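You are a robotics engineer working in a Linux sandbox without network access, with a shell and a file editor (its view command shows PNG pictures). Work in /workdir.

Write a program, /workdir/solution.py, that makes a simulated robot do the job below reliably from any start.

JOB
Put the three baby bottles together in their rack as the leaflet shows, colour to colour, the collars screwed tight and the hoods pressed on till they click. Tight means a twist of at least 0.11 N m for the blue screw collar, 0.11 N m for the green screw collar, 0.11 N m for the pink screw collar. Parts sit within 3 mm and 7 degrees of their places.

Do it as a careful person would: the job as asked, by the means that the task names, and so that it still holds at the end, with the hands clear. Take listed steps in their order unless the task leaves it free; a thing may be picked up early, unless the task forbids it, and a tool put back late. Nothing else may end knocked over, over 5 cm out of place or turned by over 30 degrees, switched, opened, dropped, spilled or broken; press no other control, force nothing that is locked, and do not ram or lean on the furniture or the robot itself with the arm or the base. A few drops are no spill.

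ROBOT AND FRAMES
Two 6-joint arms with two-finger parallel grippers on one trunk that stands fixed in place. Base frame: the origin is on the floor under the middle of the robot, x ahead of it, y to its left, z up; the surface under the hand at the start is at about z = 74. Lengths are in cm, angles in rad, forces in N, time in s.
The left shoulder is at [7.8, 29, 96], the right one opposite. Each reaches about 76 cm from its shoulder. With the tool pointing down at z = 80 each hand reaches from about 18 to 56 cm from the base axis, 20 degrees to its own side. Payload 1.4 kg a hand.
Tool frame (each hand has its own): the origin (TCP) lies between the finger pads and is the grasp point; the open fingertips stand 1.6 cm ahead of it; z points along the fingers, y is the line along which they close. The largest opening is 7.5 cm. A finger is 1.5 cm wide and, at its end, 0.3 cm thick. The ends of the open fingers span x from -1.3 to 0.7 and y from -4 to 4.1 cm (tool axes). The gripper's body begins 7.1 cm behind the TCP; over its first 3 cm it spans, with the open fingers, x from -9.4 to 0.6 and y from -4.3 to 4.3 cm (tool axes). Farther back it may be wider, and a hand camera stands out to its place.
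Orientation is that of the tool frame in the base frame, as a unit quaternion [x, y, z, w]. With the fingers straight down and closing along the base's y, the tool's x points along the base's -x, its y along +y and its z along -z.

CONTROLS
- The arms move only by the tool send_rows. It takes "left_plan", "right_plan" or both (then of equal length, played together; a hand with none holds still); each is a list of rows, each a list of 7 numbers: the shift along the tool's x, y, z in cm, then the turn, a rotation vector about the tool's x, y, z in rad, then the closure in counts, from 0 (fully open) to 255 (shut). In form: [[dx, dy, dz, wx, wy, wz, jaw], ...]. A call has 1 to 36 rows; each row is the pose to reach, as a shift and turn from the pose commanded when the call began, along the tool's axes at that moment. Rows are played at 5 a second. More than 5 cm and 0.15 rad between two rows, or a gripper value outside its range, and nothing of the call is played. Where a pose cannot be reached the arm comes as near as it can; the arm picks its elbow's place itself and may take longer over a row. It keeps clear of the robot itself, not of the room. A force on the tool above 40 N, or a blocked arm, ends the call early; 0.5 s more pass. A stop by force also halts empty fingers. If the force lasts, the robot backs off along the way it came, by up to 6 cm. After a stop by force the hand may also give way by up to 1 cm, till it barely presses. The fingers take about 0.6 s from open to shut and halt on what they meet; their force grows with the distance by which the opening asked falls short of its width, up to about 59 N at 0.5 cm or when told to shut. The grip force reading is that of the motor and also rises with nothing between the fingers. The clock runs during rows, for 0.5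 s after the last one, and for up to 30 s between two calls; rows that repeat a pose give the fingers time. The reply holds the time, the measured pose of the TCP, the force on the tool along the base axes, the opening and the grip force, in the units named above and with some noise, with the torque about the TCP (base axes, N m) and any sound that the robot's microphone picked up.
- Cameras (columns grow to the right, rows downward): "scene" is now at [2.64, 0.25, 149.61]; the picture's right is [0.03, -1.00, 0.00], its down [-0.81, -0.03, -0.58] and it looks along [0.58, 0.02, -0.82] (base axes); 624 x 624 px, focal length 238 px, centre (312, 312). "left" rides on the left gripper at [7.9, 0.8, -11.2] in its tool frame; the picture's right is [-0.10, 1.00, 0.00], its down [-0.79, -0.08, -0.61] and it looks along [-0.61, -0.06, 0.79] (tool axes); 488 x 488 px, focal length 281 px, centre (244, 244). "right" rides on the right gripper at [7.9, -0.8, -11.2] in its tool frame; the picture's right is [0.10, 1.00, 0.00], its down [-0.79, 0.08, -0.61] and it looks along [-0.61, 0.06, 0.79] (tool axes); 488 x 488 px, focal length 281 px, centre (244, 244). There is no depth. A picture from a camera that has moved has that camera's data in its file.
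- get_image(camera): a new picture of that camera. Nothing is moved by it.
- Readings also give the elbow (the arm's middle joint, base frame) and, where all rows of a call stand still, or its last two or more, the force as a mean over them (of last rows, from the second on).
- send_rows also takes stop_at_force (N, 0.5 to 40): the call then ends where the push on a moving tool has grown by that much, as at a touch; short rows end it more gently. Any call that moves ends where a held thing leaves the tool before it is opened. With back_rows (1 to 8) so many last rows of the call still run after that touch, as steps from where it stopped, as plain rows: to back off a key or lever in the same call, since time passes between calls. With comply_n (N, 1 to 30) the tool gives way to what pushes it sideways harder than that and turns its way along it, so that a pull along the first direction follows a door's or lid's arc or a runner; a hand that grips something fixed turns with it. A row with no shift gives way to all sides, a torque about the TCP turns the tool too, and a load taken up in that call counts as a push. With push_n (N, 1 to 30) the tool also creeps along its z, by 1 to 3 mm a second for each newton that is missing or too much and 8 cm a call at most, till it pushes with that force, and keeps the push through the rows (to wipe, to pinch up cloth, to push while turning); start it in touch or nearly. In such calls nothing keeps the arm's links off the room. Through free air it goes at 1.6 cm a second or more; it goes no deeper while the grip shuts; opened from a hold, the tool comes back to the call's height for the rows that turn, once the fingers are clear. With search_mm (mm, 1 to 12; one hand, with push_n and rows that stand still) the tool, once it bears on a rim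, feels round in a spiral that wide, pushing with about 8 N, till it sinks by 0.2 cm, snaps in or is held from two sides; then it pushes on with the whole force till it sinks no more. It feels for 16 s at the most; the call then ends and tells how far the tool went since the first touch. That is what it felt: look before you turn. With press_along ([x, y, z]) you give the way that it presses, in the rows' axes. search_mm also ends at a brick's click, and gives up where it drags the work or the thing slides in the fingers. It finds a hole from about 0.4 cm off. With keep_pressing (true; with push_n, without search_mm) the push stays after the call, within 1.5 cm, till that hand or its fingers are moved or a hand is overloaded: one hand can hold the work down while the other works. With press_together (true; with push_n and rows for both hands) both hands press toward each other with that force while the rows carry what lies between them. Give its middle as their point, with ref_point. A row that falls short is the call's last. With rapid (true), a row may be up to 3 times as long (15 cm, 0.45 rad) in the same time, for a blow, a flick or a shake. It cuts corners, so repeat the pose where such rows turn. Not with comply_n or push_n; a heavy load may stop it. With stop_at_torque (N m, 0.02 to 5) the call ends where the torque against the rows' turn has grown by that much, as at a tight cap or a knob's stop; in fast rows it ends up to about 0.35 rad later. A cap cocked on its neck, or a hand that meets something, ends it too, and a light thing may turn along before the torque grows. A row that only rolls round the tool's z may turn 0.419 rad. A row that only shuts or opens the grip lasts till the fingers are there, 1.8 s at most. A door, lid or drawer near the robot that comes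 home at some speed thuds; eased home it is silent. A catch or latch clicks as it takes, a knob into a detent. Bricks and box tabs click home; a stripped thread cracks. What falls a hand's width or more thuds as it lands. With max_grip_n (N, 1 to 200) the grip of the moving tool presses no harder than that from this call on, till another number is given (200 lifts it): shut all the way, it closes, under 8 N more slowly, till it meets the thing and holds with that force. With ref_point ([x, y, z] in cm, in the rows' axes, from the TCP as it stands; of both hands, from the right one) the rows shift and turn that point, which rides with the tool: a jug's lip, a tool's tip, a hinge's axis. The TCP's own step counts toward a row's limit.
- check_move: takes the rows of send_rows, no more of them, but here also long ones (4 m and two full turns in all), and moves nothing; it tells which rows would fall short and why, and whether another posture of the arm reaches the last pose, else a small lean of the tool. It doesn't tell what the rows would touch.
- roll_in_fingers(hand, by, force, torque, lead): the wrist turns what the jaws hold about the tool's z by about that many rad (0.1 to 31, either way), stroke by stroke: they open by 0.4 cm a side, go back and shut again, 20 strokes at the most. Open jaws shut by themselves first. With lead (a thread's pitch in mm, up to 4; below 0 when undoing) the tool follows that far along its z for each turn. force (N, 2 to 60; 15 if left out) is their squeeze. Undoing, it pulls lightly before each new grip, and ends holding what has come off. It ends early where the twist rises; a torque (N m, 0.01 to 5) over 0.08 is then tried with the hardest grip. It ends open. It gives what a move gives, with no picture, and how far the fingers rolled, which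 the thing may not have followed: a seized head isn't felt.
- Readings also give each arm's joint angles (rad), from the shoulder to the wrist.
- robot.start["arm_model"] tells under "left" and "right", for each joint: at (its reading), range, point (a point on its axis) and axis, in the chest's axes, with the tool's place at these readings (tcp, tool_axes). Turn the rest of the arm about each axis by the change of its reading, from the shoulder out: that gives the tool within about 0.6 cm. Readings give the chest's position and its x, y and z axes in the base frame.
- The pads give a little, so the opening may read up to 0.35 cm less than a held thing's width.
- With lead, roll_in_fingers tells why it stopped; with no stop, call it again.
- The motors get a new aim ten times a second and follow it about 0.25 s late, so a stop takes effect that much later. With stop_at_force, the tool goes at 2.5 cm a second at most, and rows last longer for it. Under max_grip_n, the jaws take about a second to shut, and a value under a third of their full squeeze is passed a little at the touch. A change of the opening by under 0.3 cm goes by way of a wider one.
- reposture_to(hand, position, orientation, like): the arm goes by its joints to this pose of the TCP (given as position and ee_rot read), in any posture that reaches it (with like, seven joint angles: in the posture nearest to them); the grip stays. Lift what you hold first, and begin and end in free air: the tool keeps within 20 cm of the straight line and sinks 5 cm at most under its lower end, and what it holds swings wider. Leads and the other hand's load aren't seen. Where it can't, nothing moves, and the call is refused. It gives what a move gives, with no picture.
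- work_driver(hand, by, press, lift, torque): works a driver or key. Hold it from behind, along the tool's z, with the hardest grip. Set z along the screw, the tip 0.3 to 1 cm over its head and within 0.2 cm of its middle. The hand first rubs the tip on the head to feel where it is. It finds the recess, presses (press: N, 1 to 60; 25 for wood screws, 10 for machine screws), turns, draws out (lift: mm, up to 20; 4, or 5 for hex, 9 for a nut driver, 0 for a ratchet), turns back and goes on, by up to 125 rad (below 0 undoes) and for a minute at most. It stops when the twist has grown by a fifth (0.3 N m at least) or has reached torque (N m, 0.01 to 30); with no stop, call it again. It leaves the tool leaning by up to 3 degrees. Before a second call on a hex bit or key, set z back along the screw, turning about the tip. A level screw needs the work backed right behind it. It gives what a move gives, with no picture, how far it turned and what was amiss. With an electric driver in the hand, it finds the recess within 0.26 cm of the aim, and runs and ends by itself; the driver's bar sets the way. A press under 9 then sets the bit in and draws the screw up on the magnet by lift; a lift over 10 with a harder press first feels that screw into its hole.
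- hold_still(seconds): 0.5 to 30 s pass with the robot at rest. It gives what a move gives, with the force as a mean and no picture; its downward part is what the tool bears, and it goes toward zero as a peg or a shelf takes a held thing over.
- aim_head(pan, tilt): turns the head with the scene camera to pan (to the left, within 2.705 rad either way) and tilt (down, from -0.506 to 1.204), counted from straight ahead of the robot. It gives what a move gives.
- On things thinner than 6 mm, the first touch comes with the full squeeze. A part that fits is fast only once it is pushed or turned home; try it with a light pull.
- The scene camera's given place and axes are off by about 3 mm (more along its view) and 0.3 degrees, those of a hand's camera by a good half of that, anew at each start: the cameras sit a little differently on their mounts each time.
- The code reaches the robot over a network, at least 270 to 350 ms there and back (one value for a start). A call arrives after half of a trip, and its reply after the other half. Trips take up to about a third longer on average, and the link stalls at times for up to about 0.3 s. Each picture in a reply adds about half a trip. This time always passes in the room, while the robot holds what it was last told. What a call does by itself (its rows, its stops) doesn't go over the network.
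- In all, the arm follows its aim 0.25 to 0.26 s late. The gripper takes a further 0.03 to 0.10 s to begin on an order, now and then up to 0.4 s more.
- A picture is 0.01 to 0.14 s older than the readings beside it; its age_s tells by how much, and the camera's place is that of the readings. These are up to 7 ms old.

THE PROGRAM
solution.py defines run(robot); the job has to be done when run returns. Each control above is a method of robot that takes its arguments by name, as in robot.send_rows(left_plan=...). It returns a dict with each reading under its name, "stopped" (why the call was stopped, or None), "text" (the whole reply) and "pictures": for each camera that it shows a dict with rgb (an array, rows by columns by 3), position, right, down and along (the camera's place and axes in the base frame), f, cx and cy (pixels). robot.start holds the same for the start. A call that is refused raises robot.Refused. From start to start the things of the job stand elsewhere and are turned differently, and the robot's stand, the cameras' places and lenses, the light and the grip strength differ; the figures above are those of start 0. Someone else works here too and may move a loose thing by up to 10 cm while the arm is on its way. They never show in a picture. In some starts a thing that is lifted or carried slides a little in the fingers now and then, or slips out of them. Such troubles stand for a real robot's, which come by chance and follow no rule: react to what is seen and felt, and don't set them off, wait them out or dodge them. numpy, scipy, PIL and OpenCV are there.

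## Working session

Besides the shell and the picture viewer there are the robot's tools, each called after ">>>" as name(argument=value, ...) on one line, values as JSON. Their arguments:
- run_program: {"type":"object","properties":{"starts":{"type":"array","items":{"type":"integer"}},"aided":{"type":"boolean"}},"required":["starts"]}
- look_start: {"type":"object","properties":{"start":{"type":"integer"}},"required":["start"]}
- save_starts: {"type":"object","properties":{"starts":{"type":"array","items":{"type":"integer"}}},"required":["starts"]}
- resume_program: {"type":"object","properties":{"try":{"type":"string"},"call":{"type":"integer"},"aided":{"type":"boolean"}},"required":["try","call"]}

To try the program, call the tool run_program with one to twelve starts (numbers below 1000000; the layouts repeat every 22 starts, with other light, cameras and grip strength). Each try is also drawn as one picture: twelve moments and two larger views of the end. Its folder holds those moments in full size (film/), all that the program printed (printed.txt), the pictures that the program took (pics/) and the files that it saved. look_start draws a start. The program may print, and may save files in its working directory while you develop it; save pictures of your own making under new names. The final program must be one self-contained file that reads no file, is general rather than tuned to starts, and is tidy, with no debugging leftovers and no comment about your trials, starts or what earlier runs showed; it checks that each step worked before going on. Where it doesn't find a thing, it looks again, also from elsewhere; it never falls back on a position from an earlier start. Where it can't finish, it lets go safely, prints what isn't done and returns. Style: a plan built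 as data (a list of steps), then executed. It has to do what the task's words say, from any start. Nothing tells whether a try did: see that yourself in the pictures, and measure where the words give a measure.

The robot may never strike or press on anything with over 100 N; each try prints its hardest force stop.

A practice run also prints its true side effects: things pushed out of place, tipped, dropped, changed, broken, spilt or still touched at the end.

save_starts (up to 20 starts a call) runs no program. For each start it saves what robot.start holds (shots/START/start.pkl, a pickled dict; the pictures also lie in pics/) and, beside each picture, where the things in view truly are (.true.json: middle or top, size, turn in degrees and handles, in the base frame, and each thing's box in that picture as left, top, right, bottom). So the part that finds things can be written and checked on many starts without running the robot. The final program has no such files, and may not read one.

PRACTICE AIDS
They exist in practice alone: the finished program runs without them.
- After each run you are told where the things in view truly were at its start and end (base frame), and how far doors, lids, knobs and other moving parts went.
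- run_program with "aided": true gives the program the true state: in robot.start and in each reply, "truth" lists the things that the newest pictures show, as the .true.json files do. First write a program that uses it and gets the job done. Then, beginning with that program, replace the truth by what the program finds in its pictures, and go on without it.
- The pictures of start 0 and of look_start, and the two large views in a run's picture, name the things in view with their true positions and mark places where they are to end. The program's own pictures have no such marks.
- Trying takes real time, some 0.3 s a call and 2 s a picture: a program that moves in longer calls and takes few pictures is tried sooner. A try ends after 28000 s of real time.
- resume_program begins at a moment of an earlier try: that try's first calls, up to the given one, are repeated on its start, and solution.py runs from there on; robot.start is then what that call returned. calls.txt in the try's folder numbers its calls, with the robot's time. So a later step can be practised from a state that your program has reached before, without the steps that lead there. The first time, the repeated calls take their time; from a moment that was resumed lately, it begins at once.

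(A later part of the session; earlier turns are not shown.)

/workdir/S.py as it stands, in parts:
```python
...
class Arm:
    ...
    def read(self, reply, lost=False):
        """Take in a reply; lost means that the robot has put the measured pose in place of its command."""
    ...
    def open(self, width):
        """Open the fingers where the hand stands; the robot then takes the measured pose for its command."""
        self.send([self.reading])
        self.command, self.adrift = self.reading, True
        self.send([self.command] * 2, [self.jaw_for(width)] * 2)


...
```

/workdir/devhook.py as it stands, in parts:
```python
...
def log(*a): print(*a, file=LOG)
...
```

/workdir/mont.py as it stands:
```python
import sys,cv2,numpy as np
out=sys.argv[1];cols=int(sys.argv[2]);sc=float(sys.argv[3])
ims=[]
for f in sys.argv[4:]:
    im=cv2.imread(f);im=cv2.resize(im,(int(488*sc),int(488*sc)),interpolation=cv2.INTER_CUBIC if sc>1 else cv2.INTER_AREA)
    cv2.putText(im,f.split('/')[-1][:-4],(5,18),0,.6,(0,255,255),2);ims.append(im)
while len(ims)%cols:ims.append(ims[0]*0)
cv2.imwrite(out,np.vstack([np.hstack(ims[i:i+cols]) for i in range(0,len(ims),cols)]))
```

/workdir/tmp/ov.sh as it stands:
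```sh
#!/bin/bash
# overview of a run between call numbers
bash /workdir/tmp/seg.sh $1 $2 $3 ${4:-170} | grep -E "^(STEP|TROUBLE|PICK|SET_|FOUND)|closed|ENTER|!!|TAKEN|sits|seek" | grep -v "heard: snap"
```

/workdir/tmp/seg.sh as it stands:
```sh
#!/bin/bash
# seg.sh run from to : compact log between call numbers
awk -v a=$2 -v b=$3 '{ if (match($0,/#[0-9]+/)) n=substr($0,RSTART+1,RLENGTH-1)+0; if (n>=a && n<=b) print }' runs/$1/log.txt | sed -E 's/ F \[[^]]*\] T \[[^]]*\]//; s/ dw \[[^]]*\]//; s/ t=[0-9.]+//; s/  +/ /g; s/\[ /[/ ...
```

```bash
cd /workdir && cat src/20_shapes.py src/30_view.py devhook.py
```

```text
# ---------------------------------------------------------------------------
# Shapes: their visible edges, what they hide and how far a point is from them.
# Tangents run so that the shape lies on the same side of every outer edge.
# ---------------------------------------------------------------------------

CREASE, BODY, BAND = range(3)


class Lathe:
    """A body of revolution about z; its section runs out along the bottom, up and in again."""

    CELL, PAD = 0.05, 7.0

    def __init__(self, section, band=None, ball=None):
        self.section = np.array(section + section[:1], float)
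        self.band, self.ball = band, ball
        self.radius, self.height = self.section.max(0)
        self.middle = np.array([0, 0, self.height / 2])
        self.reach = np.hypot(self.radius, self.height / 2)
        self.runs = np.diff(self.section, axis=0)
        self.normals = unit(self.runs[:, ::-1] * [1, -1])
        core = self.section[:-1] - 0.012 * (self.normals + np.roll(self.normals, 1, 0)) * (self.section[:-1, :1] > 0)
        self.core = np.vstack([core, core[:1]])
        size = ((np.array([self.height + 2 * self.PAD, self.radius + self.PAD])) / self.CELL).astype(int)
        solid = cv2.fillPoly(np.zeros(size, "u1"), [np.round((self.section + [0, self.PAD]) / self.CELL).astype("i4")], 1)
        self.field = self.CELL * (cv2.distanceTransform(1 - solid, cv2.DIST_L2, 5) - cv2.distanceTransform(solid, cv2.DIST_L2, 5))
        self.girths = self.CELL * (solid * np.arange(size[1])).max(1)
        self.rims = self.circles(self.section[cv2.convexHull(self.section.astype("f4"), returnPoints=False)[:, 0]], 0.7)
        self.skin = self.circles(np.vstack([along_line(self.section, 1.1)[0], self.section]), 1.1)
        self.skin = self.skin[np.unique(np.round(self.skin / 1.1), axis=0, return_index=True)[1]]

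    @staticmethod
    def circles(rings, step):
        turns = [np.linspace(0, 2 * np.pi, max(4, int(2 * np.pi * r / step)), endpoint=False) for r, _ in rings]
        return np.vstack([np.stack([r * np.cos(a), r * np.sin(a), z + 0 * a], 1) for (r, z), a in zip(rings, turns) if r > 0])

    def distance(self, points):
        r = np.hypot(points[..., 0], points[..., 1]) / self.CELL + 0.5
        z = (points[..., 2] + self.PAD) / self.CELL + 0.5
        rows, columns = self.field.shape
        return self.field[np.clip(z, 0, rows - 1).astype(int), np.clip(r, 0, columns - 1).astype(int)]

    def girth(self, points):
        return self.girths[np.clip((points[..., 2] + self.PAD) / self.CELL + 0.5, 0, len(self.girths) - 1).astype(int)]

    def breadth(self, points):
        """How far the body extends along y, to either side, at points of its xz plane."""
        return np.sqrt(np.maximum(self.girth(points) ** 2 - points[..., 0] ** 2, 0))

    def holds(self, points):
        """Whether points lie in the body or its hollow."""
        return norm(points[..., :2]) < self.girth(points)

    def hides(self, points, eye):
        """Whether the body lies between each point and the eye."""
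        D, far = unit(eye - points), norm(eye - points)[:, None]
        (r0, z0), (dr, dz) = self.core[:-1].T, np.diff(self.core, axis=0).T
        dz = np.where(abs(dz) < 1e-4, 1e-4, dz)
        e, f = r0 + dr / dz * (points[:, 2:] - z0), dr / dz * D[:, 2:]
        a = (D[:, :2] ** 2).sum(1)[:, None] - f * f + 1e-12
        b = (points[:, :2] * D[:, :2]).sum(1)[:, None] - e * f
        square = b * b - a * ((points[:, :2] ** 2).sum(1)[:, None] - e * e)
        t = (np.array([-1, 1])[:, None, None] * np.sqrt(np.maximum(square, 0)) - b) / a
        part = (points[:, 2:] + t * D[:, 2:] - z0) / dz
        return ((square > 0) & (part >= 0) & (part <= 1) & (t > 0.06) & (t < far)).any((0, 2))

    def edges(self, eye, step):
        """Points, tangents and sorts of the outline, the creases and the band's borders as the eye sees them."""
        off, bearing = np.hypot(*eye[:2]) + 1e-9, np.arctan2(eye[1], eye[0])
        rows = []

        def circle(r, z, normals, sharp, outward, sort):
            count = max(6, int(2 * np.pi * r / step))
            a = (np.arange(count) + 0.5) * 2 * np.pi / count
            front, back = (n[0] * (off * np.cos(a) - r) + n[1] * (eye[2] - z) > 0 for n in normals)
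            block = np.tile([r, z, 0, 0, 0, 1.0, *outward, 0], (count, 1))
            block[:, 2], block[:, 8] = a, np.where(front != back, BODY, sort)
            rows.append(block[(front != back) | (front & sharp)])

        for i, (start, run, n) in enumerate(zip(self.section, self.runs, self.normals)):
            cosine = (start[0] - n[1] * (eye[2] - start[1]) / n[0]) / off if abs(n[0]) > 1e-6 and start[0] + run[0] / 2 > 0 else 2
            if abs(cosine) < 1:
                points, tangents = along_line([start, start + run], step)
                banded = (self.band[0] < points[:, 1]) & (points[:, 1] < self.band[1]) if self.band else np.zeros(len(points))
                for sign in (1, -1):
                    rows.append(np.c_[points, np.full(len(points), sign * np.arccos(cosine)), tangents,
                                      np.tile([0, *n], (len(points), 1)), BODY + banded])
            if start[0] > 0:
                circle(*start, (self.normals[i - 1], n), self.normals[i - 1] @ n < 0.64, unit(self.normals[i - 1] + n), CREASE)
        for z, way in zip(self.band or (), (-1, 1)):
            circle(self.radius + 0.01, z, [(1, 0), (1, 0)], True, (0, way), BAND)
        r, z, a, dr, dz, round_, nr, nz, sorts = np.vstack(rows).T
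        c, s = np.cos(a + bearing), np.sin(a + bearing)
        points, tangents = np.stack([r * c, r * s, z], 1), np.stack([dr * c - round_ * s, dr * s + round_ * c, dz], 1)
        across = unit(np.cross(tangents, points - eye))
        way = np.where((across * np.stack([nr * c, nr * s, nz], 1)).sum(1) < 0, -1, 1)[:, None]
        sorts[(sorts == BODY) & self.hides(points + 0.2 * way * across + 0.3 * unit(eye - points), 2 * points - eye)] = CREASE
        shown = ~self.hides(points, eye)
        return points[shown], (tangents * way)[shown], sorts[shown].astype(int)


class Slab:
    """A box that stands on z = 0 with its middle over the origin."""

    def __init__(self, *size):
        self.half = np.array(size, float) / 2
        self.height = size[2]
        self.middle, self.reach = self.half * UP, norm(self.half)

    def distance(self, points):
        out = abs(points - self.middle) - self.half
        return norm(np.maximum(out, 0)) + np.minimum(out.max(-1), 0)

    def edges(self, eye, step):
        corners = self.half[:2] * np.array([[1, 1], [1, -1], [-1, -1], [-1, 1], [1, 1]])
        lines = []
        for a, b in zip(corners[:-1], corners[1:]):
            z = 0 if (a + b) @ (eye[:2] - a) > 0 else self.height
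            lines.append(along_line([[*a, z], [*b, z]], 2 * step))
        points, tangents = map(np.vstack, zip(*lines))
        return points, tangents, np.full(len(points), BODY)


# A ball is the height and radius of the plainest blob of a part.
SHAPES = {
    "bottle": Lathe([(0, 0), (2.2, 0), (2.56, 0.42), (2.54, 7.55), (2.05, 8.35), (2.05, 9.8), (1.77, 9.8), (1.77, 8.25), (2.28, 7.2), (2.28, 0.3),
                     (0, 0.3)], band=(3.1, 5.7), ball=(4.4, 2.5)),
    "tube": Lathe([(0, 0), (0.4, 0), (0.4, 5.32), (1.64, 6.75), (1.64, 7.76), (2.02, 7.76), (2.02, 7.96), (1.22, 7.96), (1.22, 8.92),
                   (0.97, 8.92), (0.97, 7.95), (0, 7.95)], ball=(7.3, 1.8)),
    "insert": Lathe([(0, 0), (0.82, 0), (0.97, 0.85), (1.1, 0.85), (1.1, 1.7), (0, 1.7)], ball=(0.9, 1.15)),
    "teat": Lathe([(0, 0), (2.03, 0), (2.03, 0.3), (1.57, 0.3), (1.57, 2.23), (1.1, 2.88), (0.57, 3.5), (0.57, 4.3), (0.45, 4.62), (0, 4.7)],
                  ball=(1.2, 2.0)),
    "collar": Lathe([(2.19, 0), (2.51, 0), (2.55, 1.88), (2.12, 1.88), (2.12, 2.55), (1.6, 2.55), (1.6, 1.68), (2.19, 1.68)], ball=(1.2, 2.55)),
    "hood": Lathe([(0, 0), (2.49, 0), (2.45, 1.35), (2.43, 3.0), (2.19, 4.17), (1.59, 4.78), (0, 4.8)], ball=(2.2, 2.8)),
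}
RING = Lathe([(2.65, 0.8), (3.08, 0.8), (3.08, 2.8), (2.82, 2.8), (2.65, 2.5)])
POST = Lathe([(0, 0.8), (1.0, 0.8), (1.0, 4.8), (0.55, 4.8), (0.55, 2.0), (0, 2.0)])
PLATE, BOARD, LEAFLET = Slab(9.5, 28, 0.8), Slab(30, 24.5, 0.8), Slab(30, 42, 0.5)

# Tints on the red-green and yellow-blue axes, counted from the grey of the table; (0, 0) stands for none.
TINTS = {"blue": (-0.58, -0.66), "green": (-0.68, 0.26), "pink": (0.76, 0.04), "insert": (0.63, 1.05), "teat": (0.22, 0.44),
         "tube": (-0.06, -0.1), "bottle": (-0.05, -0.1), "board": (0.33, 0.59), None: (0, 0)}
COLOURS = ("blue", "green", "pink")


class Piece:
    """A shape at an offset, with a tint for each sort of its edges."""

    def __init__(self, shape, offset=(0, 0, 0), body=None, band=None, depth=1.0):
        self.shape, self.offset = shape, shift(offset)
        self.tints = depth * np.array([TINTS[None], TINTS[body], TINTS[band]])


class Thing:
    """A rigid thing; its pose is in the tool's frame while it is held."""

    def __init__(self, kind, pose, colour=None, pieces=None):
        self.kind, self.colour, self.local = kind, colour, pose
        self.pieces = pieces or [Piece(SHAPES[kind], body=kind if kind in TINTS else colour, band=colour, depth=0.45 if kind == "hood" else 1)]
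        self.shape = self.pieces[0].shape
        self.holder = None
        self.seated = self.clicked = False

    def __str__(self):
        return f"{self.colour} {self.kind}" if self.colour else self.kind

    def pose(self):
        return self.holder.tool() @ self.local if self.holder else self.local

    def point(self, height):
        return pos(self.pose() @ shift(0, 0, height))

    def middle(self):
        return self.point(self.shape.height / 2)

    def nudge(self, d):
        self.local = displaced(self.local, d)

    def scatter(self, spread):
        """The covariance of the pose under shifts and turns of this spread, about the TCP if held, else about the middle."""
        link = np.eye(6)
        link[:3, 3:] = np.cross(np.eye(3), pos(self.local) - (0 if self.holder else self.middle())).T
        return link @ np.diag(np.square(spread)) @ link.T

    def distance(self, points):
        return np.min([piece.shape.distance(apply(inv(self.pose() @ piece.offset), points)) for piece in self.pieces], 0)


# The gripper in its tool frame: the outline of a finger (y counts from its pad) and spheres (x, y, z, radius).
FINGER_OUTLINE = np.array([[0.53, 1.36, -2.3], [0.62, 0.57, -0.4], [0.51, 0.39, 1.6], [0.77, 0, 1.6], [-0.67, -0.05, 1.48], [-3.39, 0.32, -0.86]])
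FINGER_HULL = np.vstack([FINGER_OUTLINE, [[0.7, 3.3, -5.6], [0.7, 0, -5.6], [-5.3, 0, -3.5], [-9.5, 0, -5.4], [-9.5, 3.0, -5.6]]])
FINGER_POINTS = np.vstack([[[0.7, 0, 1.6], [0.7, 0.38, 1.6], [0, 0.2, 1.6], [-0.8, 0, 1.6], [-0.8, 0.38, 1.6]]] + [along_line(line, step)[0] for line, step in (
    ([[0.7, 0, 1.6], [0.7, 0, -5.5]], 1.0), ([[0.7, 0.38, 1.6], [0.7, 0.6, -0.4], [0.7, 1.4, -2.3], [0.7, 3.0, -5.5]], 0.9),
    ([[-0.8, 0, 1.6], [-5.5, 0, -3.5], [-9.5, 0, -5.4]], 1.2), ([[-0.8, 0.38, 1.6], [-3.0, 0.7, -0.8], [-5.5, 1.7, -3.5], [-9.0, 2.8, -5.4]], 1.2),
    ([[-0.4, 0.5, 0.6], [-2.0, 1.6, -2.5], [-4.0, 3.0, -5.5]], 1.4))])
HAND_SPHERES = np.vstack([
    np.c_[grid(np.linspace(-9, 0, 5), np.linspace(-3.6, 3.6, 5), [-6.4]), np.full(25, 1.1)],
    np.c_[grid([-8, -4.4, -0.8], [-2.8, 2.8], [-7.8]), np.full(6, 2.0)],
    [[-4.4, 0, z, 3.6] for z in (-10.5, -13.5, -16.5, -19)],
    [[x, 0, -12.2, 1.4] for x in (0, 2, 4, 6)]])


def finger_points(points, width):
    return np.vstack([(points + [0, width / 2, 0]) * [1, side, 1] for side in (1, -1)])
# ---------------------------------------------------------------------------
# Pictures, and one Gaussian estimate of all poses that they correct.
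# ---------------------------------------------------------------------------

BLURS = (5, 2.5, 1.3, 0.7)


def likeness(distance, tint):
    return 1 / (1 + (distance / (0.06 + 0.3 * norm(tint))) ** 2)


def camera_pose(picture):
    u, _, vt = np.linalg.svd(np.array([picture["right"], picture["down"], picture["along"]]).T)
    pose = shift(picture["position"])
    pose[:3, :3] = u @ vt
    return pose


class Estimate:
    """The joint covariance of everything that can be nudged."""

    def __init__(self):
        self.blocks, self.cov = {}, np.zeros((0, 0))

    def reset(self, item, cov):
        """Forget what was known of item."""
        if item not in self.blocks:
            self.blocks[item] = slice(len(self.cov), len(self.cov) + len(cov))
            self.cov = np.pad(self.cov, (0, len(cov)))
        self.loosen(item, cov, keep=0.0)

    def loosen(self, item, cov, keep=1.0):
        block = self.blocks[item]
        self.cov[block] *= np.reshape(keep, (-1, 1))
        self.cov[:, block] *= keep
        self.cov[block, block] += (np.diag(np.square(cov)) if np.ndim(cov) == 1 else cov) + 1e-10 * np.eye(len(cov))

    def of(self, item):
        return self.cov[self.blocks[item], self.blocks[item]]

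    def nudge(self, d):
        for item, block in self.blocks.items():
            item.nudge(d[block])


class Mount:
    """How a camera sits off its given place, in its own axes, and the tint that it gives to grey."""

    def __init__(self):
        self.offset, self.grey = np.eye(4), None

    def nudge(self, d):
        self.offset = displaced(self.offset, d)


class View:
    """One picture. With an arm it is that hand's, and follows the estimate of the hand's pose."""

    def __init__(self, picture, mount, arm=None):
        self.mount, self.arm, self.held = mount, arm, arm and arm.held
        self.given = arm.camera if arm else camera_pose(picture)
        if arm:
            self.q, self.width = arm.q.copy(), arm.width
        self.f, self.centre, self.size = picture["f"], np.array([picture["cx"], picture["cy"]]) - 0.5, len(picture["rgb"])
        r, g, b = np.moveaxis(np.log(cv2.GaussianBlur(picture["rgb"].astype("f4"), (0, 0), 0.6) + 12), -1, 0)
        self.tones = np.dstack([(r + g + b) / 3, 1.5 * (r - g), 1.2 * ((r + g) / 2 - b)])
        self.blurs = {}
        self.locate()
        self.cover = np.zeros((self.size, self.size), "u1")
        if arm:
            self.mask_gripper()
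        self.balance()

    def balance(self):
        """Take the camera's colour cast, as seen on the table, out of the tones."""
        if self.mount.grey is None:
            points = grid(np.arange(25, 75, 0.7), np.arange(-55, 55, 0.7), [TABLE])
            tints, grey = self.sample(self.tones, self.project(points[self.shows(points)]))[:, 1:], np.array([0.06, 0.13])
            for reach in (0.3, 0.15, 0.08, 0.05):
                grey = np.median(tints[norm(tints - grey) < max(reach, np.percentile(norm(tints - grey), 5))], 0)
            self.mount.grey = grey
        self.tones[..., 1:] -= self.mount.grey

    def locate(self):
        self.tool = self.arm.tool(self.q) if self.arm else np.eye(4)
        self.pose = self.tool @ self.given @ self.mount.offset
        self.eye = pos(self.pose)

    def mask_gripper(self):
        """Mark the fingers with 1 and the gripper's body with 2."""
        body = grid([-9.7, 0.7], [-4.6, 4.6], [-5.4, -9.5])
        for value, hull in [(1, half) for half in np.split(finger_points(FINGER_HULL, self.width), 2)] + [(2, body)]:
            hull = cv2.convexHull(np.round(self.project(apply(self.tool, hull))).astype("i4"))
            cv2.fillConvexPoly(self.cover, hull, value)
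            cv2.polylines(self.cover, [hull], True, value, 9)
        self.cover[int(0.82 * self.size):, int(0.15 * self.size):int(0.85 * self.size)] = 2

    def project(self, points, pose=None):
        local = apply(inv(self.pose if pose is None else pose), points)
        return self.centre + self.f * local[..., :2] / np.maximum(local[..., 2:], 0.5)

    def scale(self, points):
        """Pixels to the centimetre at these points."""
        return self.f / norm(points - self.eye)

    def blur_for(self, point, length):
        return BLURS[abs(np.log(np.array(BLURS) / (length * self.scale(point)))).argmin()]

    def sample(self, image, pixels):
        flat = pixels.reshape(-1, pixels.shape[-2], 2).astype("f4")
        return cv2.remap(image, flat, None, cv2.INTER_LINEAR, borderMode=cv2.BORDER_REPLICATE).reshape(pixels.shape[:-1] + image.shape[2:])

    def shows(self, points):
        """Whether points fall in the picture and clear of the gripper."""
        pixels = self.project(points)
        inside = ((pixels > 3) & (pixels < self.size - 4)).all(-1) & ((points - self.eye) @ self.pose[:3, 2] > 2)
        column, row = np.moveaxis(np.clip(pixels + 0.5, 0, self.size - 1).astype(int), -1, 0)
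        cover = self.cover[row, column]
        if self.arm:
            between = abs((points - pos(self.tool)) @ self.tool[:3, 1]) < self.width / 2 + 0.3 * (self.held is not None)
            cover = np.where((cover == 1) & between, 0, cover)
        return inside & (cover == 0)

    def normals(self, points, tangents):
        pixels = self.project(points)
        return pixels, unit(self.project(points + 0.01 * tangents) - pixels)[..., ::-1] * [1, -1]

    def find_edges(self, pixels, normals, tints, reach):
        """Distance along each normal to the likeliest edge in the picture, and that edge's strength."""
        steps = np.arange(-reach - 2.5, reach + 2.6, 0.5)
        line, side = pixels[:, None] + normals[:, None] * steps[:, None], normals[:, None, ::-1] * [-1, 1]
        tones = sum(self.sample(self.tones, line + k * side) for k in (-1, 0, 1)) / 3
        unlike = norm(tones[..., 1:] - tints[:, None])
        sense = np.tanh((unlike[:, 8:] - unlike[:, :-8]) / 0.06) * tints.any(1)[:, None]
        slope = norm(tones[:, 2:] - tones[:, :-2]) + 1e-6
        left, inner, right = slope[:, 2:-4], slope[:, 3:-3], slope[:, 4:-2]
        score = ((inner >= left) & (inner > right)) * np.sqrt(np.minimum(inner, 0.2)) * np.exp(-0.5 * (steps[4:-4] / (0.8 * reach)) ** 2) * (1 + 0.5 * sense)
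        best, each = score.argmax(1) + 3, np.arange(len(score))
        # Tones are logarithms, which pulls an edge toward its dark side; its place is taken from plain brightness.
        before, top, after = ((np.log(slope) + tones[:, 1:-1, 0])[each, best + k] for k in (-2, 0, 2))
        offset = np.clip(0.5 * (after - before) / np.maximum(2 * top - before - after, 0.15), -0.8, 0.8)
        return steps[best + 1] + offset, slope[each, best] * (score.max(1) > 0)

    def blurred(self, blur):
        """The direction of the edges round each pixel, as a doubled angle, and the tint there."""
        if blur not in self.blurs:
            dx, dy = (cv2.Sobel(self.tones, -1, k, 1 - k) / 8 for k in (1, 0))
            xx, xy, yy = (dx * dx).sum(2), (dx * dy).sum(2), (dy * dy).sum(2)
            field = np.dstack([xx - yy, 2 * xy]) / (xx + yy + 0.03 ** 2)[..., None]
            self.blurs[blur] = cv2.GaussianBlur(field, (0, 0), blur), cv2.GaussianBlur(self.tones[..., 1:], (0, 0), 0.5 * blur)
        return self.blurs[blur]

    def agreement(self, pixels, normals, tints, blur):
        """How well edges lie on the picture's edges, with their own tint on the inner side."""
        field, tint = self.blurred(blur)
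        found = self.sample(field, pixels)
        nx, ny = normals[..., 0], normals[..., 1]
        aligned = (nx * nx - ny * ny) * found[..., 0] + 2 * nx * ny * found[..., 1]
        outside, inside = (norm(self.sample(tint, pixels + way * (0.5 + blur) * normals) - tints.astype("f4")) for way in (1, -1))
        tinted = np.tanh((outside - inside) / 0.06) * likeness(inside, tints)
        return np.where(tints.any(-1), 0.6 * (aligned + tinted), aligned) * ((pixels > 0) & (pixels < self.size)).all(-1)

    def hidden(self, points, things):
        hidden = np.zeros(len(points), bool)
        for thing in things:
            for piece in thing.pieces:
                if isinstance(piece.shape, Lathe):
                    back = inv(thing.pose() @ piece.offset)
                    local, eye = apply(back, points), apply(back, self.eye[None])[0]
                    sight = unit(eye - local)
                    near = norm(piece.shape.middle - local) ** 2 - ((piece.shape.middle - local) * sight).sum(1) ** 2 < piece.shape.reach ** 2
                    if near.any():
                        hidden[near] |= piece.shape.hides(local[near], eye)
        return hidden

    def outline(self, thing, others=(), spacing=4.0):
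        """Points and tangents, in the thing's own frame, and tints of the edges that this picture should show."""
        pose, found = thing.pose(), [np.zeros((0, 8))]
        for piece in thing.pieces:
            shape, eye = piece.shape, apply(inv(pose @ piece.offset), self.eye[None])[0]
            far = norm(eye - shape.middle)
            if far < shape.reach or angle_between((shape.middle - eye) @ axes(pose).T, self.pose[:3, 2]) < 0.9 + shape.reach / far:
                points, tangents, sorts = shape.edges(eye, spacing * far / self.f)
                found.append(np.c_[points + pos(piece.offset), tangents, piece.tints[sorts]])
        found = np.vstack(found)
        found = found[self.shows(apply(pose, found[:, :3]))]
        found = found[~self.hidden(apply(pose, found[:, :3]), [other for other in others if other is not thing or len(thing.pieces) > 1])]
        cells = np.round(self.project(apply(pose, found[:, :3])) / (0.6 * spacing)) @ [1, 1000]
        found = found[np.sort(np.unique(cells, return_index=True)[1])]
        return found[:, :3], found[:, 3:6], found[:, 6:]
# ---- development hook ----
import pickle, os, time as _time, traceback, zlib
np.set_printoptions(precision=2, suppress=True, linewidth=200)
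import sys as _sys, types as _types
_S = _types.ModuleType('S'); _sys.modules['S'] = _S
for _n, _v in list(globals().items()):
    if isinstance(_v, type) and _v.__module__ == __name__:
        _v.__module__ = 'S'; setattr(_S, _n, _v)
LOG = open('log.txt', 'a', buffering=1)
def log(*a): print(*a, file=LOG)
class Rec:
    def __init__(s, r, n=0): s.r = r; s.start = r.start; s.Refused = r.Refused; s.n = n; s.t = 0; s.truth = None; s.f = open('calls.pkl', 'ab')
    def __getattr__(s, k):
        def call(**a):
            try: r = getattr(s.r, k)(**a)
            except s.Refused as e: log(f'  #{s.n} !! REFUSED', k, e); raise
            s.n += 1; s.t = r.get('time', s.t)
            if r.get('truth') and k == 'get_image': s.truth = r['truth']
            extra = [l for l in r['text'].split('\n') if not l.startswith(('left_', 'right_', 'time', 'chest', 'head', 'left joints', 'right joints', 'taken'))]
            if extra or r.get('stopped'): log(f'  #{s.n} t={s.t} !!', r.get('stopped') or '', *extra)
            s.last = r
            return r
        return call
def _shared(): return dict(SHAPES, RING=RING, POST=POST, PLATE=PLATE, BOARD=BOARD, LEAFLET=LEAFLET)
def snapshot(obj, name):
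    ids = {id(v): k for k, v in _shared().items()}
    class P(pickle.Pickler):
        def persistent_id(s, o): return 'robot' if isinstance(o, Rec) else ids.get(id(o))
    with open(name, 'wb') as f: P(f).dump(obj)
def restore(name, robot=None):
    class U(pickle.Unpickler):
        def persistent_load(s, k): return robot if k == 'robot' else _shared()[k]
    return U(open(name, 'rb')).load()
def overlay(fit, rgb, sc=2):
    v = fit.view; im = cv2.resize(np.ascontiguousarray(rgb[..., ::-1]), None, fx=sc, fy=sc, interpolation=cv2.INTER_CUBIC)
    for t in fit.things:
        P = fit.edges(t)[0]
        if len(P):
            col = (0, 0, 255) if fit.support.get(t, 0) < .5 else (0, 255, 255)
            for a, b in (v.project(P) + .5) * sc:
                if 0 <= a < im.shape[1] - 1 and 0 <= b < im.shape[0] - 1: im[int(b):int(b) + 2, int(a):int(a) + 2] = col
    return im
_follow = Arm.follow
def follow(s, path, load=0.0, *a, **k):
    q0, sag = s.q, s.extra_lead.copy(); _follow(s, path, load, *a, **k)
    pickle.dump(dict(n=s.robot.n, arm=s.name, q0=q0, path=np.array(path), cmd=s.command, q=s.q, sag=sag, reading=s.reading, load=load, F=s.force, T=s.torque, held=str(s.held)), s.robot.f); s.robot.f.flush()
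    d = difference(s.tool(path[-1]), s.tool())
    log(f'  #{s.robot.n} t={s.robot.t} {s.name[0]} {len(path)}r at', pos(s.tool()), 'miss', d[:3], 'dq', np.round((s.q - path[-1]) * 1e3).astype(int), 'F', s.force, 'T', s.torque, 'w', s.width)
Arm.follow = follow
_view = World.view
PIC = [None]
def view(s, arm=None):
    os.makedirs('snap', exist_ok=True); rob = s.robot
    v = _view(s, arm); p = PIC[0] = rob.last['pictures'][arm.name if arm else 'scene']
    snapshot((s, arm, dict(p, rgb=cv2.imencode('.png', p['rgb'])[1]), rob.truth), f'snap/{rob.n:04d}.pkl')
    return v
World.view = view
_commit = Fit.commit
def tilt_of(T): return np.degrees(angle_between(T[:3, 2], UP))
def commit(s):
    _commit(s); w = s.view; rob = ROBOT[0]
    cv2.imwrite(f'snap/{rob.n:04d}.jpg', overlay(s, PIC[0]['rgb']))
    msg = ''
    if w.arm:
        d = w.arm.error_map(w.q) @ s.total[s.estimate.blocks[w.arm]]; msg = f'{w.arm.name[0]} dp {d[:3]} dw {np.degrees(d[3:]).round(1)}'
    moved = [f'{t}:{s.total[s.estimate.blocks[t]][:3]}/{np.degrees(norm(s.total[s.estimate.blocks[t]][3:])):.0f}d s{s.support[t]:.2f}n{s.count[t]}' for t in sorted(s.things, key=lambda t: t is not FOCUS[0]) if t is FOCUS[0] or norm(s.total[s.estimate.blocks[t]][:3]) > .3]
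    log(f'  #{rob.n} LOOK q={s.quality():.2f} n={sum(s.count.values())}', msg, *moved[:3], truth_note(FOCUS[0]))
Fit.commit = commit
ROBOT = [None]; FOCUS = [None]
def kind_of(n): return 'hood' if 'hood' in n else n.split()[-1]
def truth_note(thing):
    if thing is None: return ''
    c = [t for t in ROBOT[0].truth or [] if kind_of(t['name']) == thing.kind and norm(thing.middle() - t['centre']) < 4]
    return ' '.join(f"ERR {thing.middle() - t['centre']} t{tilt_of(thing.pose()):.0f}/{t['tilt']}" for t in c)
def wrap(cls, name, before=None, after=None):
    f = getattr(cls, name)
    def g(*a, **k):
        if before: before(*a)
        r = f(*a, **k)
        if after: after(r, *a)
        return r
    setattr(cls, name, g)
def say(leg): return f"{leg.arm.name} lean {np.degrees(np.arctan2(-leg.grip[2,0],-leg.grip[2,2])):.0f} w{leg.width:.2f} d{leg.doubt:g} final {leg.final} fall {leg.fall:.2f} rest {pos(leg.rest)} t{tilt_of(leg.rest):.0f}"
def focus(j, t, leg, *a, what=''): FOCUS[0] = t; log(what, t, t.middle(), f't{tilt_of(t.pose()):.0f}', say(leg))
for _n in ('pick', 'set_down', 'set_in'): wrap(Job, _n, lambda *a, _n=_n: focus(*a, what=_n.upper()))
for _n in ('screw', 'press'): wrap(Job, _n, lambda j, k, c: FOCUS.__setitem__(0, j.stacks[c][k]))
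wrap(Planner, 'cheapest', after=lambda r, p: r[0] > 7 and log(f'   plan {p.thing} cost {r[0]:.1f} legs {len(r[1])} sites {len(p.sites)}'))
wrap(Job, 'seek', after=lambda r, j, t, v, rad_, least: log(f'   seek {t} r{rad_} -> {r:.2f}', t.middle(), f't{tilt_of(t.pose()):.0f}'))
wrap(Job, 'sits', after=lambda r, j, t, c, *a: log('   sits', r, t, t.middle() - pos(j.seat_of(t.kind, c)) - t.shape.middle, f't{tilt_of(t.pose()):.1f}', *a))
wrap(Arm, 'dip', before=lambda a, p, d: log('   DIP', np.array(d), 'offset', JOB[0].offset_now(a.held)), after=lambda r, a, p, d: log('   dipped', JOB[0].offset_now(a.held)))
JOB = [None]; COL = [None]
wrap(Job, 'enter', before=lambda j, t, leg, c, g: (JOB.__setitem__(0, j), COL.__setitem__(0, c)), after=lambda r, j, t, *a: log('   ENTER', t, r))
Job.offset_now = lambda j, t: t.point(0) - pos(j.seat_of(t.kind, COL[0]))
_second = World.second_guess
def second_guess(s, fit, doubted, item, cov, merit, *flip):
    m = merit(fit); r = _second(s, fit, doubted, item, cov, merit, *flip); log(f'   second guess {"FLIP " * len(flip)}{item if isinstance(item, Thing) else "arm"} {m:.2f} ->', f'{merit(r):.2f} TAKEN' if r is not fit else 'kept'); return r
World.second_guess = second_guess
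wrap(Job, 'stance_at', after=lambda r, *a: log('   stance', r[0].name, f'lean {np.degrees(np.arccos(-r[1][2,2])):.0f}', np.degrees(r[2][[0, -1]])))
wrap(Arm, 'close', after=lambda r, a, f: log(f'  #{a.robot.n} closed', a.width, a.robot.last.get(a.name + '_grasp_force')))
wrap(Job, 'search', after=lambda r, j, v: log('FOUND', *[f'{t}{t.middle()[:2].round().astype(int)}t{tilt_of(t.pose()):.0f}' for t in j.world.things if t.kind in SHAPES and not t.seated], 'MISSING', dict(j.missing())))
_attempt = attempt
def attempt(job, skill, *a):
    n = job.robot.n; log('STEP', skill, *a, f'#{n} t={job.robot.t} cpu={_time.process_time():.0f}')
    snapshot((job, (skill, *a)), f'step{n:04d}.pkl')
    r = _attempt(job, skill, *a)
    if r: log('TROUBLE', skill, *a, r); log(''.join(traceback.format_tb(r.__traceback__)[1:]).count('\n') and ' < '.join(f'{f.name}:{f.lineno}' for f in traceback.extract_tb(r.__traceback__) if f.name != 'g'))
    return r
_run = run
def run(robot):
    ROBOT[0] = Rec(robot)
    try: _run(ROBOT[0])
    except Exception as e: log('CRASH', traceback.format_exc()); print('CRASH', repr(e))
    log('END', f't={ROBOT[0].t} cpu={_time.process_time():.0f}', 'MB', __import__('resource').getrusage(0).ru_maxrss // 1024)
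def resume(robot, run_, n, until=None):
    rob = ROBOT[0] = Rec(robot, n); job, step = restore(f'/workdir/runs/{run_}/step{n:04d}.pkl', rob)
    if until is False: return job
    plan = [s for s in PLAN[max(0, (PLAN.index(step) - 1) // 3 * 3 + 1):until] if s.skill != 'seat' and PLAN.index(s) >= PLAN.index(step) or s.skill == 'seat' and s.kind not in job.stacks[s.colour]]
    log('UNDONE', execute(job, plan)); attempt(job, 'finish')
```

```bash
cd /workdir && bash tmp/ov.sh 034_start22 0 260 | head -120
```

```text
STEP survey #0 cpu=0
FOUND blue collar[46 -51]t0 green collar[47 -32]t0 pink collar[39 -13]t0 blue hood[45 -41]t0 green hood[62 -35]t0 pink hood[74 -55]t0 insert[43 20]t0 insert[35 20]t0 inse
STEP secure tube None #27 cpu=26
PICK tube [26.78 28.7 75.55] t82 left lean 78 w4.02 d0 final False fall 0.05 rest [33.8 28.23 75.23] t79
 seek tube r2 -> 0.12 [26.78 28.7 75.55] t82
 seek tube r13 -> 0.12 [26.78 28.7 75.55] t82
TROUBLE secure tube None the tube is not where it was
STEP free_hands #30 cpu=31
STEP secure tube None #31 cpu=31
STEP seat bottle blue #31 cpu=31
 #36 !! left hand out of reach, approached as far as the arm can: row 4 (row 4: the arm would meet the robot's body; short by 0.6 cm and 0.14 rad)
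TROUBLE seat bottle blue the left arm was stopped: out of reach
STEP free_hands #36 cpu=31
STEP seat bottle blue #37 cpu=31
PICK blue bottle [48.64 47.07 78.9] t0 left lean 18 w5.10 d0 final True fall 0.00 rest [51.09 6.99 74.8] t0
 seek blue bottle r2 -> 0.40 [48.57 47.02 78.9] t0
 #45 closed 5.0 35.6
SET_IN blue bottle [48.25 46.92 82.21] t1 left lean 18 w5.10 d0 final True fall 0.00 rest [51.02 6.98 74.8] t0
 sits True blue bottle [-0.12 0.03 1.03] t1.5 1.62
 ENTER blue bottle True
 sits True blue bottle [-0.09 -0.03 -0.05] t0.4
STEP seat bottle green #62 cpu=34
PICK green bottle [76.4 29.88 78.9] t0 left lean 63 w5.10 d0 final True fall 0.00 rest [50.99 -2.29 74.8] t0
 second guess arm 0.10 -> 0.43 TAKEN
 seek green bottle r2 -> 0.43 [75.31 29.81 78.9] t0
PICK green bottle [75.31 29.81 78.9] t0 left lean 57 w5.10 d0 final True fall 0.00 rest [50.99 -2.29 74.8] t0
 seek green bottle r2 -> 0.54 [75.7 30.01 78.9] t0
 #71 closed 5.01 33.7
SET_IN green bottle [75.67 29.92 82.25] t1 left lean 56 w5.11 d0 final True fall 0.00 rest [50.97 -2.3 74.8] t0
 sits True green bottle [-0.02 0.1 1.5] t1.0 1.62
 ENTER green bottle True
 sits True green bottle [-0.03 0.01 0.02] t0.2
STEP seat bottle pink #89 cpu=38
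PICK pink bottle [37.42 -3.8 78.9] t0 right lean 12 w5.10 d0 final True fall 0.00 rest [51.03 -11.62 74.8] t0
 seek pink bottle r2 -> 0.49 [37.4 -3.75 78.9] t0
 #98 closed 4.95 34.0
SET_IN pink bottle [37.39 -3.77 82.82] t0 right lean 12 w5.05 d0 final True fall 0.00 rest [51.03 -11.59 74.8] t0
 sits True pink bottle [-0.01 -0.09 0.94] t1.2 1.62
 ENTER pink bottle True
 sits True pink bottle [-0.06 0.01 -0.05] t0.0
STEP seat tube blue #115 cpu=41
PICK tube [47.45 34.26 76.12] t78 left lean 72 w4.02 d0 final True fall 1.00 rest [50.93 7.04 76.78] t0
 seek tube r2 -> 0.69 [47.45 34.26 76.13] t78
 #124 closed 3.77 17.3
SET_IN tube [47.61 34.22 80.39] t78 left lean 72 w3.85 d0 final True fall 1.10 rest [50.93 7.04 76.78] t0
 second guess tube 0.39 -> 0.77 TAKEN
SET_IN tube [45.99 9.47 91.22] t2 left lean 69 w3.82 d0 final True fall 0.90 rest [50.94 7.04 76.78] t0
 second guess tube 0.52 -> 0.97 TAKEN
 sits True tube [-0.12 0.04 1.54] t3.2 2.7
 ENTER tube True
 sits True tube [0.03 0.04 -0.36] t0.3
STEP seat tube green #144 cpu=46
PICK tube [35.41 36.78 75.99] t81 left lean 66 w4.02 d0 final True fall 1.20 rest [51.03 -2.34 76.79] t0
 seek tube r2 -> 0.49 [35.46 36.76 75.99] t80
 #151 closed 3.78 17.8
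SET_IN tube [35.58 36.72 80.01] t79 left lean 66 w3.87 d0 final True fall 1.30 rest [51.03 -2.34 76.79] t0
 sits True tube [-0.19 0.15 1.53] t1.8 2.7
 ENTER tube True
 second guess tube 0.47 -> 0.90 TAKEN
 sits False tube [0.04 0.12 -0.98] t6.9
PICK tube [51.06 -2.22 80.27] t7 right lean 24 w4.02 d0.6 final True fall 1.00 rest [51.03 -2.34 76.79] t0
 seek tube r2 -> 0.40 [52.03 -1.54 80.27] t7
PICK tube [52.03 -1.54 80.27] t7 right lean 24 w4.02 d0 final True fall 1.50 rest [51.02 -2.33 76.79] t0
 seek tube r2 -> 0.41 [51.74 -1.04 80.28] t7
 #178 closed 4.26 16.8
SET_IN tube [52.08 -1.38 84.69] t6 right lean 24 w3.66 d0 final True fall 1.60 rest [51.02 -2.33 76.79] t0
 second guess tube 0.49 -> 0.86 TAKEN
 ENTER tube False
SET_IN tube [50.41 -2.71 91.38] t3 right lean 27 w3.66 d0 final True fall 2.20 rest [51.03 -2.33 76.8] t0
 second guess arm 0.28 -> 0.66 TAKEN
 second guess arm 0.29 -> 0.82 TAKEN
 second guess tube 0.52 -> 0.90 TAKEN
 second guess tube 0.57 -> 0.70 TAKEN
 second guess tube 0.53 -> 0.88 TAKEN
 ENTER tube False
SET_IN tube [51.48 -2.11 94.09] t11 right lean 52 w3.65 d0 final True fall 0.80 rest [51.03 -2.33 76.8] t0
 second guess tube 0.36 -> 0.58 TAKEN
 ENTER tube False
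 second guess tube 0.64 -> 0.87 TAKEN
SET_IN tube [50.67 -2.54 93.9] t18 right lean 70 w3.65 d0 final True fall 0.80 rest [51.03 -2.33 76.8] t0
 second guess tube 0.63 -> 0.85 TAKEN
 second guess tube 0.74 -> 0.97 TAKEN
 ENTER tube False
SET_IN tube [50.98 -2.28 93.44] t13 right lean 88 w3.65 d0 final True fall 0.40 rest [51.03 -2.33 76.79] t0
 sits True tube [-0.07 -0.12 1.05] t3.0 2.7
```

```bash
cd /workdir && bash tmp/seg.sh 034_start22 144 180 230 | head -70; ls runs/034_start22/snap | sed -n 1,200p | grep jpg | tr '\n' ' '
```

```text
 #144 LOOK q=0.79 n=520 l dp [0.03 0.01 -0.02] tube:[0.05 0.04 -0.35]/0d s0.81n58 ERR [-0.34 -0.13 -0.41] t0/0
 sits True tube [0.03 0.04 -0.36] t0.3
STEP seat tube green #144 cpu=46
PICK tube [35.41 36.78 75.99] t81 left lean 66 w4.02 d0 final True fall 1.20 rest [51.03 -2.34 76.79] t0
 #146 l 21r at [36.22 40.79 81.74] miss [-0.14 0.08 -0.22] dq [3 3 5 -6 -3 1] w 5.86
 #147 LOOK q=0.87 n=280 l dp [0.08 -0.39 -0.09] tube:[0.02 0.01 -0.07]/1d s0.97n132 ERR [-0.54 0.16 -0.01] t80/79
 seek tube r2 -> 0.49 [35.46 36.76 75.99] t80
 #148 l 6r at [36.44 40.28 78.15] miss [0.1 0.09 -0.11] dq [2 2 1 -8 3 0] w 5.86
 #149 LOOK q=0.86 n=299 l dp [-0.03 -0.06 0.02] tube:[-0.01 -0.04 -0.03]/0d s0.93n166 ERR [-0.54 0.11 -0.02] t79/79
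 #150 l 5r at [36.32 39.97 77.08] miss [0.02 -0.03 -0.01] dq [-4 -2 2 -3 -4 1] w 5.86
 #151 closed 3.78 17.8
 #152 l 5r at [36.36 39.99 81.14] miss [0.23 0.1 0.12] dq [0 -3 -4 -2 2 -1] w 3.77
 #153 LOOK q=0.70 n=243 l dp [-0.04 -0.1 -0.05] tube:[0.01 -0.18 0.06]/1d s0.87n186 ERR [-0.42 0.12 0.11] t79/79
SET_IN tube [35.58 36.72 80.01] t79 left lean 66 w3.87 d0 final True fall 1.30 rest [51.03 -2.34 76.79] t0
 #154 l 22r at [45.6 1.44 95.04] miss [-0.28 -0.06 -0.14] dq [-7 -3 -4 22 -7 0] w 3.77
 #155 LOOK q=0.83 n=493 l dp [0.15 -0.11 -0.11] tube:[-0. -0.01 -0.]/0d s0.91n187 ERR [-0.29 -0.16 -0.04] t1/1
 #156 l 7r at [50.61 -1.83 94.08] miss [-0.07 0.25 -0.19] dq [1 -3 7 2 -5 1] w 3.77
 #157 LOOK q=0.83 n=392 l dp [-0.02 -0.01 0.06] tube:[-0. -0. 0.]/0d s0.90n186 ERR [-0.21 -0.14 0.14] t1/1
 #158 l 6r at [50.72 -2.16 88.39] miss [0.05 -0.09 0.13] dq [0 0 -5 5 1 -3] w 3.77
 #159 LOOK q=0.74 n=629 l dp [-0.04 -0.05 0.1] tube:[-0.01 0. 0.]/0d s0.90n142 ERR [-0.28 -0.19 0.09] t0/0
 #160 l 2r at [50.78 -2.16 88.13] miss [-0.12 0.05 -0.12] dq [0 -1 2 7 2 1] w 3.77
 DIP [1.11 1.69 2.26] offset [0.13 -0.12 3.46]
 #161 l 2r at [50.69 -2.09 87.07] miss [0.06 -0.03 0.05] dq [0 1 0 -6 -1 0] w 3.77
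 #162 l 2r at [50.61 -2.03 86.46] miss [-0.01 0.01 -0.1] dq [0 2 0 0 0 0] w 3.77
 #163 l 2r at [50.56 -2. 86.12] miss [0.02 -0.02 0.11] dq [0 -2 1 -2 0 0] w 3.77
 dipped [-0.3 0.2 1.44]
 #164 LOOK q=0.84 n=709 l dp [-0.01 0.03 0.1] tube:[-0. -0. 0.01]/0d s0.90n112 ERR [-0.26 -0.19 0.08] t2/2
 sits True tube [-0.19 0.15 1.53] t1.8 2.7
 ENTER tube True
 #167 l 4r at [50.51 -1.93 88.52] miss [-0.04 0.02 -0.39] dq [0 8 4 -10 0 0] w 5.76
 second guess tube 0.47 -> 0.90 TAKEN
 #168 LOOK q=0.72 n=677 l dp [-0.04 0.03 -0.14] tube:[-0.17 0.62 -0.94]/7d s0.90n30 ERR [-0.34 -0.02 -1.03] t7/0
 sits False tube [0.04 0.12 -0.98] t6.9
PICK tube [51.06 -2.22 80.27] t7 right lean 24 w4.02 d0.6 final True fall 1.00 rest [51.03 -2.34 76.79] t0
 #170 l 14r at [26.72 31.93 114.54] miss [-0.23 0.1 0.49] dq [3 -16 -7 -1 -3 4] w 5.76
 #171 r 13r at [49.86 -3.25 87.86] miss [-0.3 0.03 -0.43] dq [2 3 9 0 -3 -1] w 5.9
 second guess FLIP tube 0.59 -> kept
 #172 LOOK q=0.79 n=1234 r dp [-0.17 0.05 -0.1] tube:[0.95 0.67 0.]/1d s0.59n90 ERR [0.63 0.66 -1.03] t7/0
 seek tube r2 -> 0.40 [52.03 -1.54 80.27] t7
PICK tube [52.03 -1.54 80.27] t7 right lean 24 w4.02 d0 final True fall 1.50 rest [51.02 -2.33 76.79] t0
 #173 r 6r at [51.41 -2.97 88.91] miss [-0.1 0.02 0.65] dq [2 -15 3 5 4 1] w 5.9
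 second guess FLIP tube 0.65 -> kept
 #174 LOOK q=0.79 n=1107 r dp [-0.01 0.04 0.07] tube:[-0.28 0.48 0.]/0d s0.65n91 ERR [0.34 1.16 -1.02] t7/0
 seek tube r2 -> 0.41 [51.74 -1.04 80.28] t7
 #175 r 6r at [51.61 -2.02 85.11] miss [-0. -0.21 -0.1] dq [-2 3 -4 7 4 2] w 5.9
 #176 LOOK q=0.73 n=1137 r dp [-0.15 -0.12 -0.15] tube:[-0.02 0.03 -0.]/0d s0.42n84 ERR [0.32 1.19 -1.02] t7/0
 #177 r 5r at [51.83 -1.58 84.02] miss [0.1 -0.05 -0.02] dq [-1 1 0 -2 1 1] w 5.9
 #178 closed 4.26 16.8
 #179 r 5r at [52.15 -1.7 88.27] miss [0.16 -0.11 0.29] dq [0 0 -11 7 10 -2] w 3.56
 second guess FLIP tube 0.58 -> kept
 second guess tube 0.58 -> kept
 #180 LOOK q=0.80 n=1122 r dp [-0. -0.15 0.02] tube:[-0.12 0.03 -0.06]/1d s0.58n218 ERR [1.08 0.82 -0.81] t6/5
SET_IN tube [52.08 -1.38 84.69] t6 right lean 24 w3.66 d0 final True fall 1.60 rest [51.02 -2.33 76.79] t0
0006.jpg 0008.jpg 0010.jpg 0012.jpg 0014.jpg 0016.jpg 0019.jpg 0021.jpg 0023.jpg 0025.jpg 0027.jpg 0030.jpg 0033.jpg 0035.jpg 0040.jpg 0042.jpg 0047.jpg 0049.jpg 0051.jpg 0057.jpg 0062.jpg 0065.jpg 0067.jpg 0069.jpg 0073.jpg 0075.jpg 0077.jpg 0080.jpg 0084.jpg 0089.jpg 0094.jpg 0096.jpg 0100.jpg 0102.jpg 0104.jpg 0106.jpg 0110.jpg 0115.jpg 0119.jpg 0121.jpg 0126.jpg 0128.jpg 0130.jpg 0132.jpg 0134.jpg 0139.jpg 0144.jpg 0147.jpg 0149.jpg 0153.jpg 0155.jpg 0157.jpg 0159.jpg 0164.jpg 0168.jpg 0172.jpg 0174.jpg 0176.jpg 0180.jpg 0182.jpg 0184.jpg 0186.jpg 0189.jpg 0192.jpg 0194.jpg 0196.jpg 0198.jpg 0200.jpg 0206.jpg 0212.jpg 0215.jpg 0217.jpg 0219.jpg 0221.jpg 0223.jpg 0228.jpg 0230.jpg 0232.jpg 0234.jpg 0236.jpg 0239.jpg 0242.jpg 0246.jpg 0248.jpg 0250.jpg 0252.jpg 0254.jpg 0260.jpg 0265.jpg 0269.jpg 0273.jpg 0275.jpg 0277.jpg 0280.jpg 0282.jpg 0284.jpg 0286.jpg 0288.jpg 0291.jpg 0293.jpg 
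```

```bash
cd /workdir && python3 mont.py tmp/m.png 2 0.8 runs/034_start22/snap/0164.jpg runs/034_start22/snap/0168.jpg runs/034_start22/snap/0172.jpg runs/034_start22/snap/0176.jpg
```

```text
(no output)
```

View /workdir/tmp/m.png

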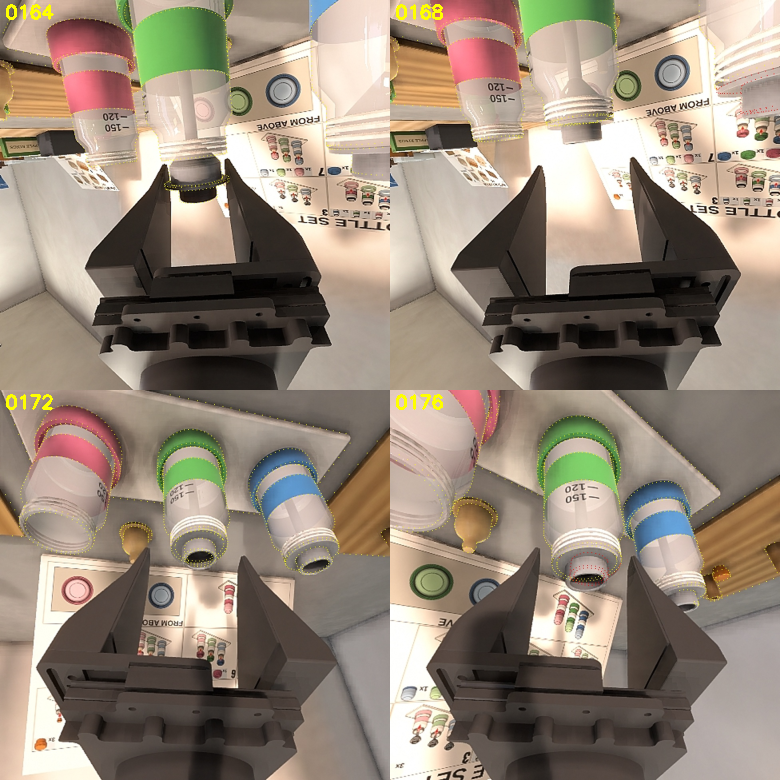

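```bash
cd /workdir && cat > tmp/verd.py <<'E'
import glob,re,sys
for d in sorted(glob.glob('/workdir/runs/0[23]*')):
    try: L=open(d+'/log.txt').read().split('\n')
    except: continue
    if int(d.split('/')[-1][:3])<int(sys.argv[1]): continue
    for i,l in enumerate(L):
        if 'ENTER' in l and l.strip().endswith('True'):
            seg=[]
            for m in L[i+1:i+14]:
                if m.startswith(('STEP','PICK','SET_')): break
                seg.append(m)
            txt=' | '.join(re.sub(r'\s+',' ',m) for m in seg if 'LOOK' in m or 'sits' in m or 'second' in m or 'TROUBLE' in m)
            if 'sits False' in txt or 'TROUBLE' in txt or 'TAKEN' in txt:
                txt=re.sub(r'q=\S+ n=\d+ . dp \[[^]]*\] dw \[[^]]*\]','',txt)
                print(d.split('/')[-1], txt[:260])
E
python3 tmp/verd.py 27 | head -50; grep -c "ENTER.*True" runs/03*/log.txt runs/02[7-9]*/log.txt | awk -F: '{s+=$2} END {print s}'
```

```text
030_start23  second guess green hood 0.66 -> 0.85 TAKEN |  #784 LOOK  green hood:[0.42 0.13 0.26]/10d s0.85n87 ERR [ 0.06 -0.26 0.09] t10/0 |  sits False green hood [ 0.05 -0.05 0.23] t10.1
034_start22  second guess tube 0.47 -> 0.90 TAKEN |  #168 LOOK  tube:[-0.17 0.62 -0.94]/7d s0.90n30 ERR [-0.34 -0.02 -1.03] t7/0 |  sits False tube [ 0.04 0.12 -0.98] t6.9
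034_start22  second guess arm 0.50 -> kept |  second guess tube 0.33 -> kept |  second guess tube 0.33 -> 0.50 TAKEN |  #265 LOOK  tube:[-2.17 1.15 1.23]/32d s0.50n107  |  sits False tube [-0.15 -0.03 0.57] t31.7
034_start22  second guess insert 0.25 -> 0.45 TAKEN |  second guess insert 0.45 -> kept |  #481 LOOK  insert:[ 0.73 0.76 -0.54]/27d s0.45n42  |  sits False insert [ 0.48 1.04 -0.63] t25.9
034_start22  second guess insert 0.15 -> 0.51 TAKEN |  #559 LOOK  insert:[1.14 1.04 0.05]/29d s0.51n39  |  sits False insert [ 0.75 1.14 -0.06] t29.1
224grep: runs/02[7-9]*/log.txt: No such file or directory
```

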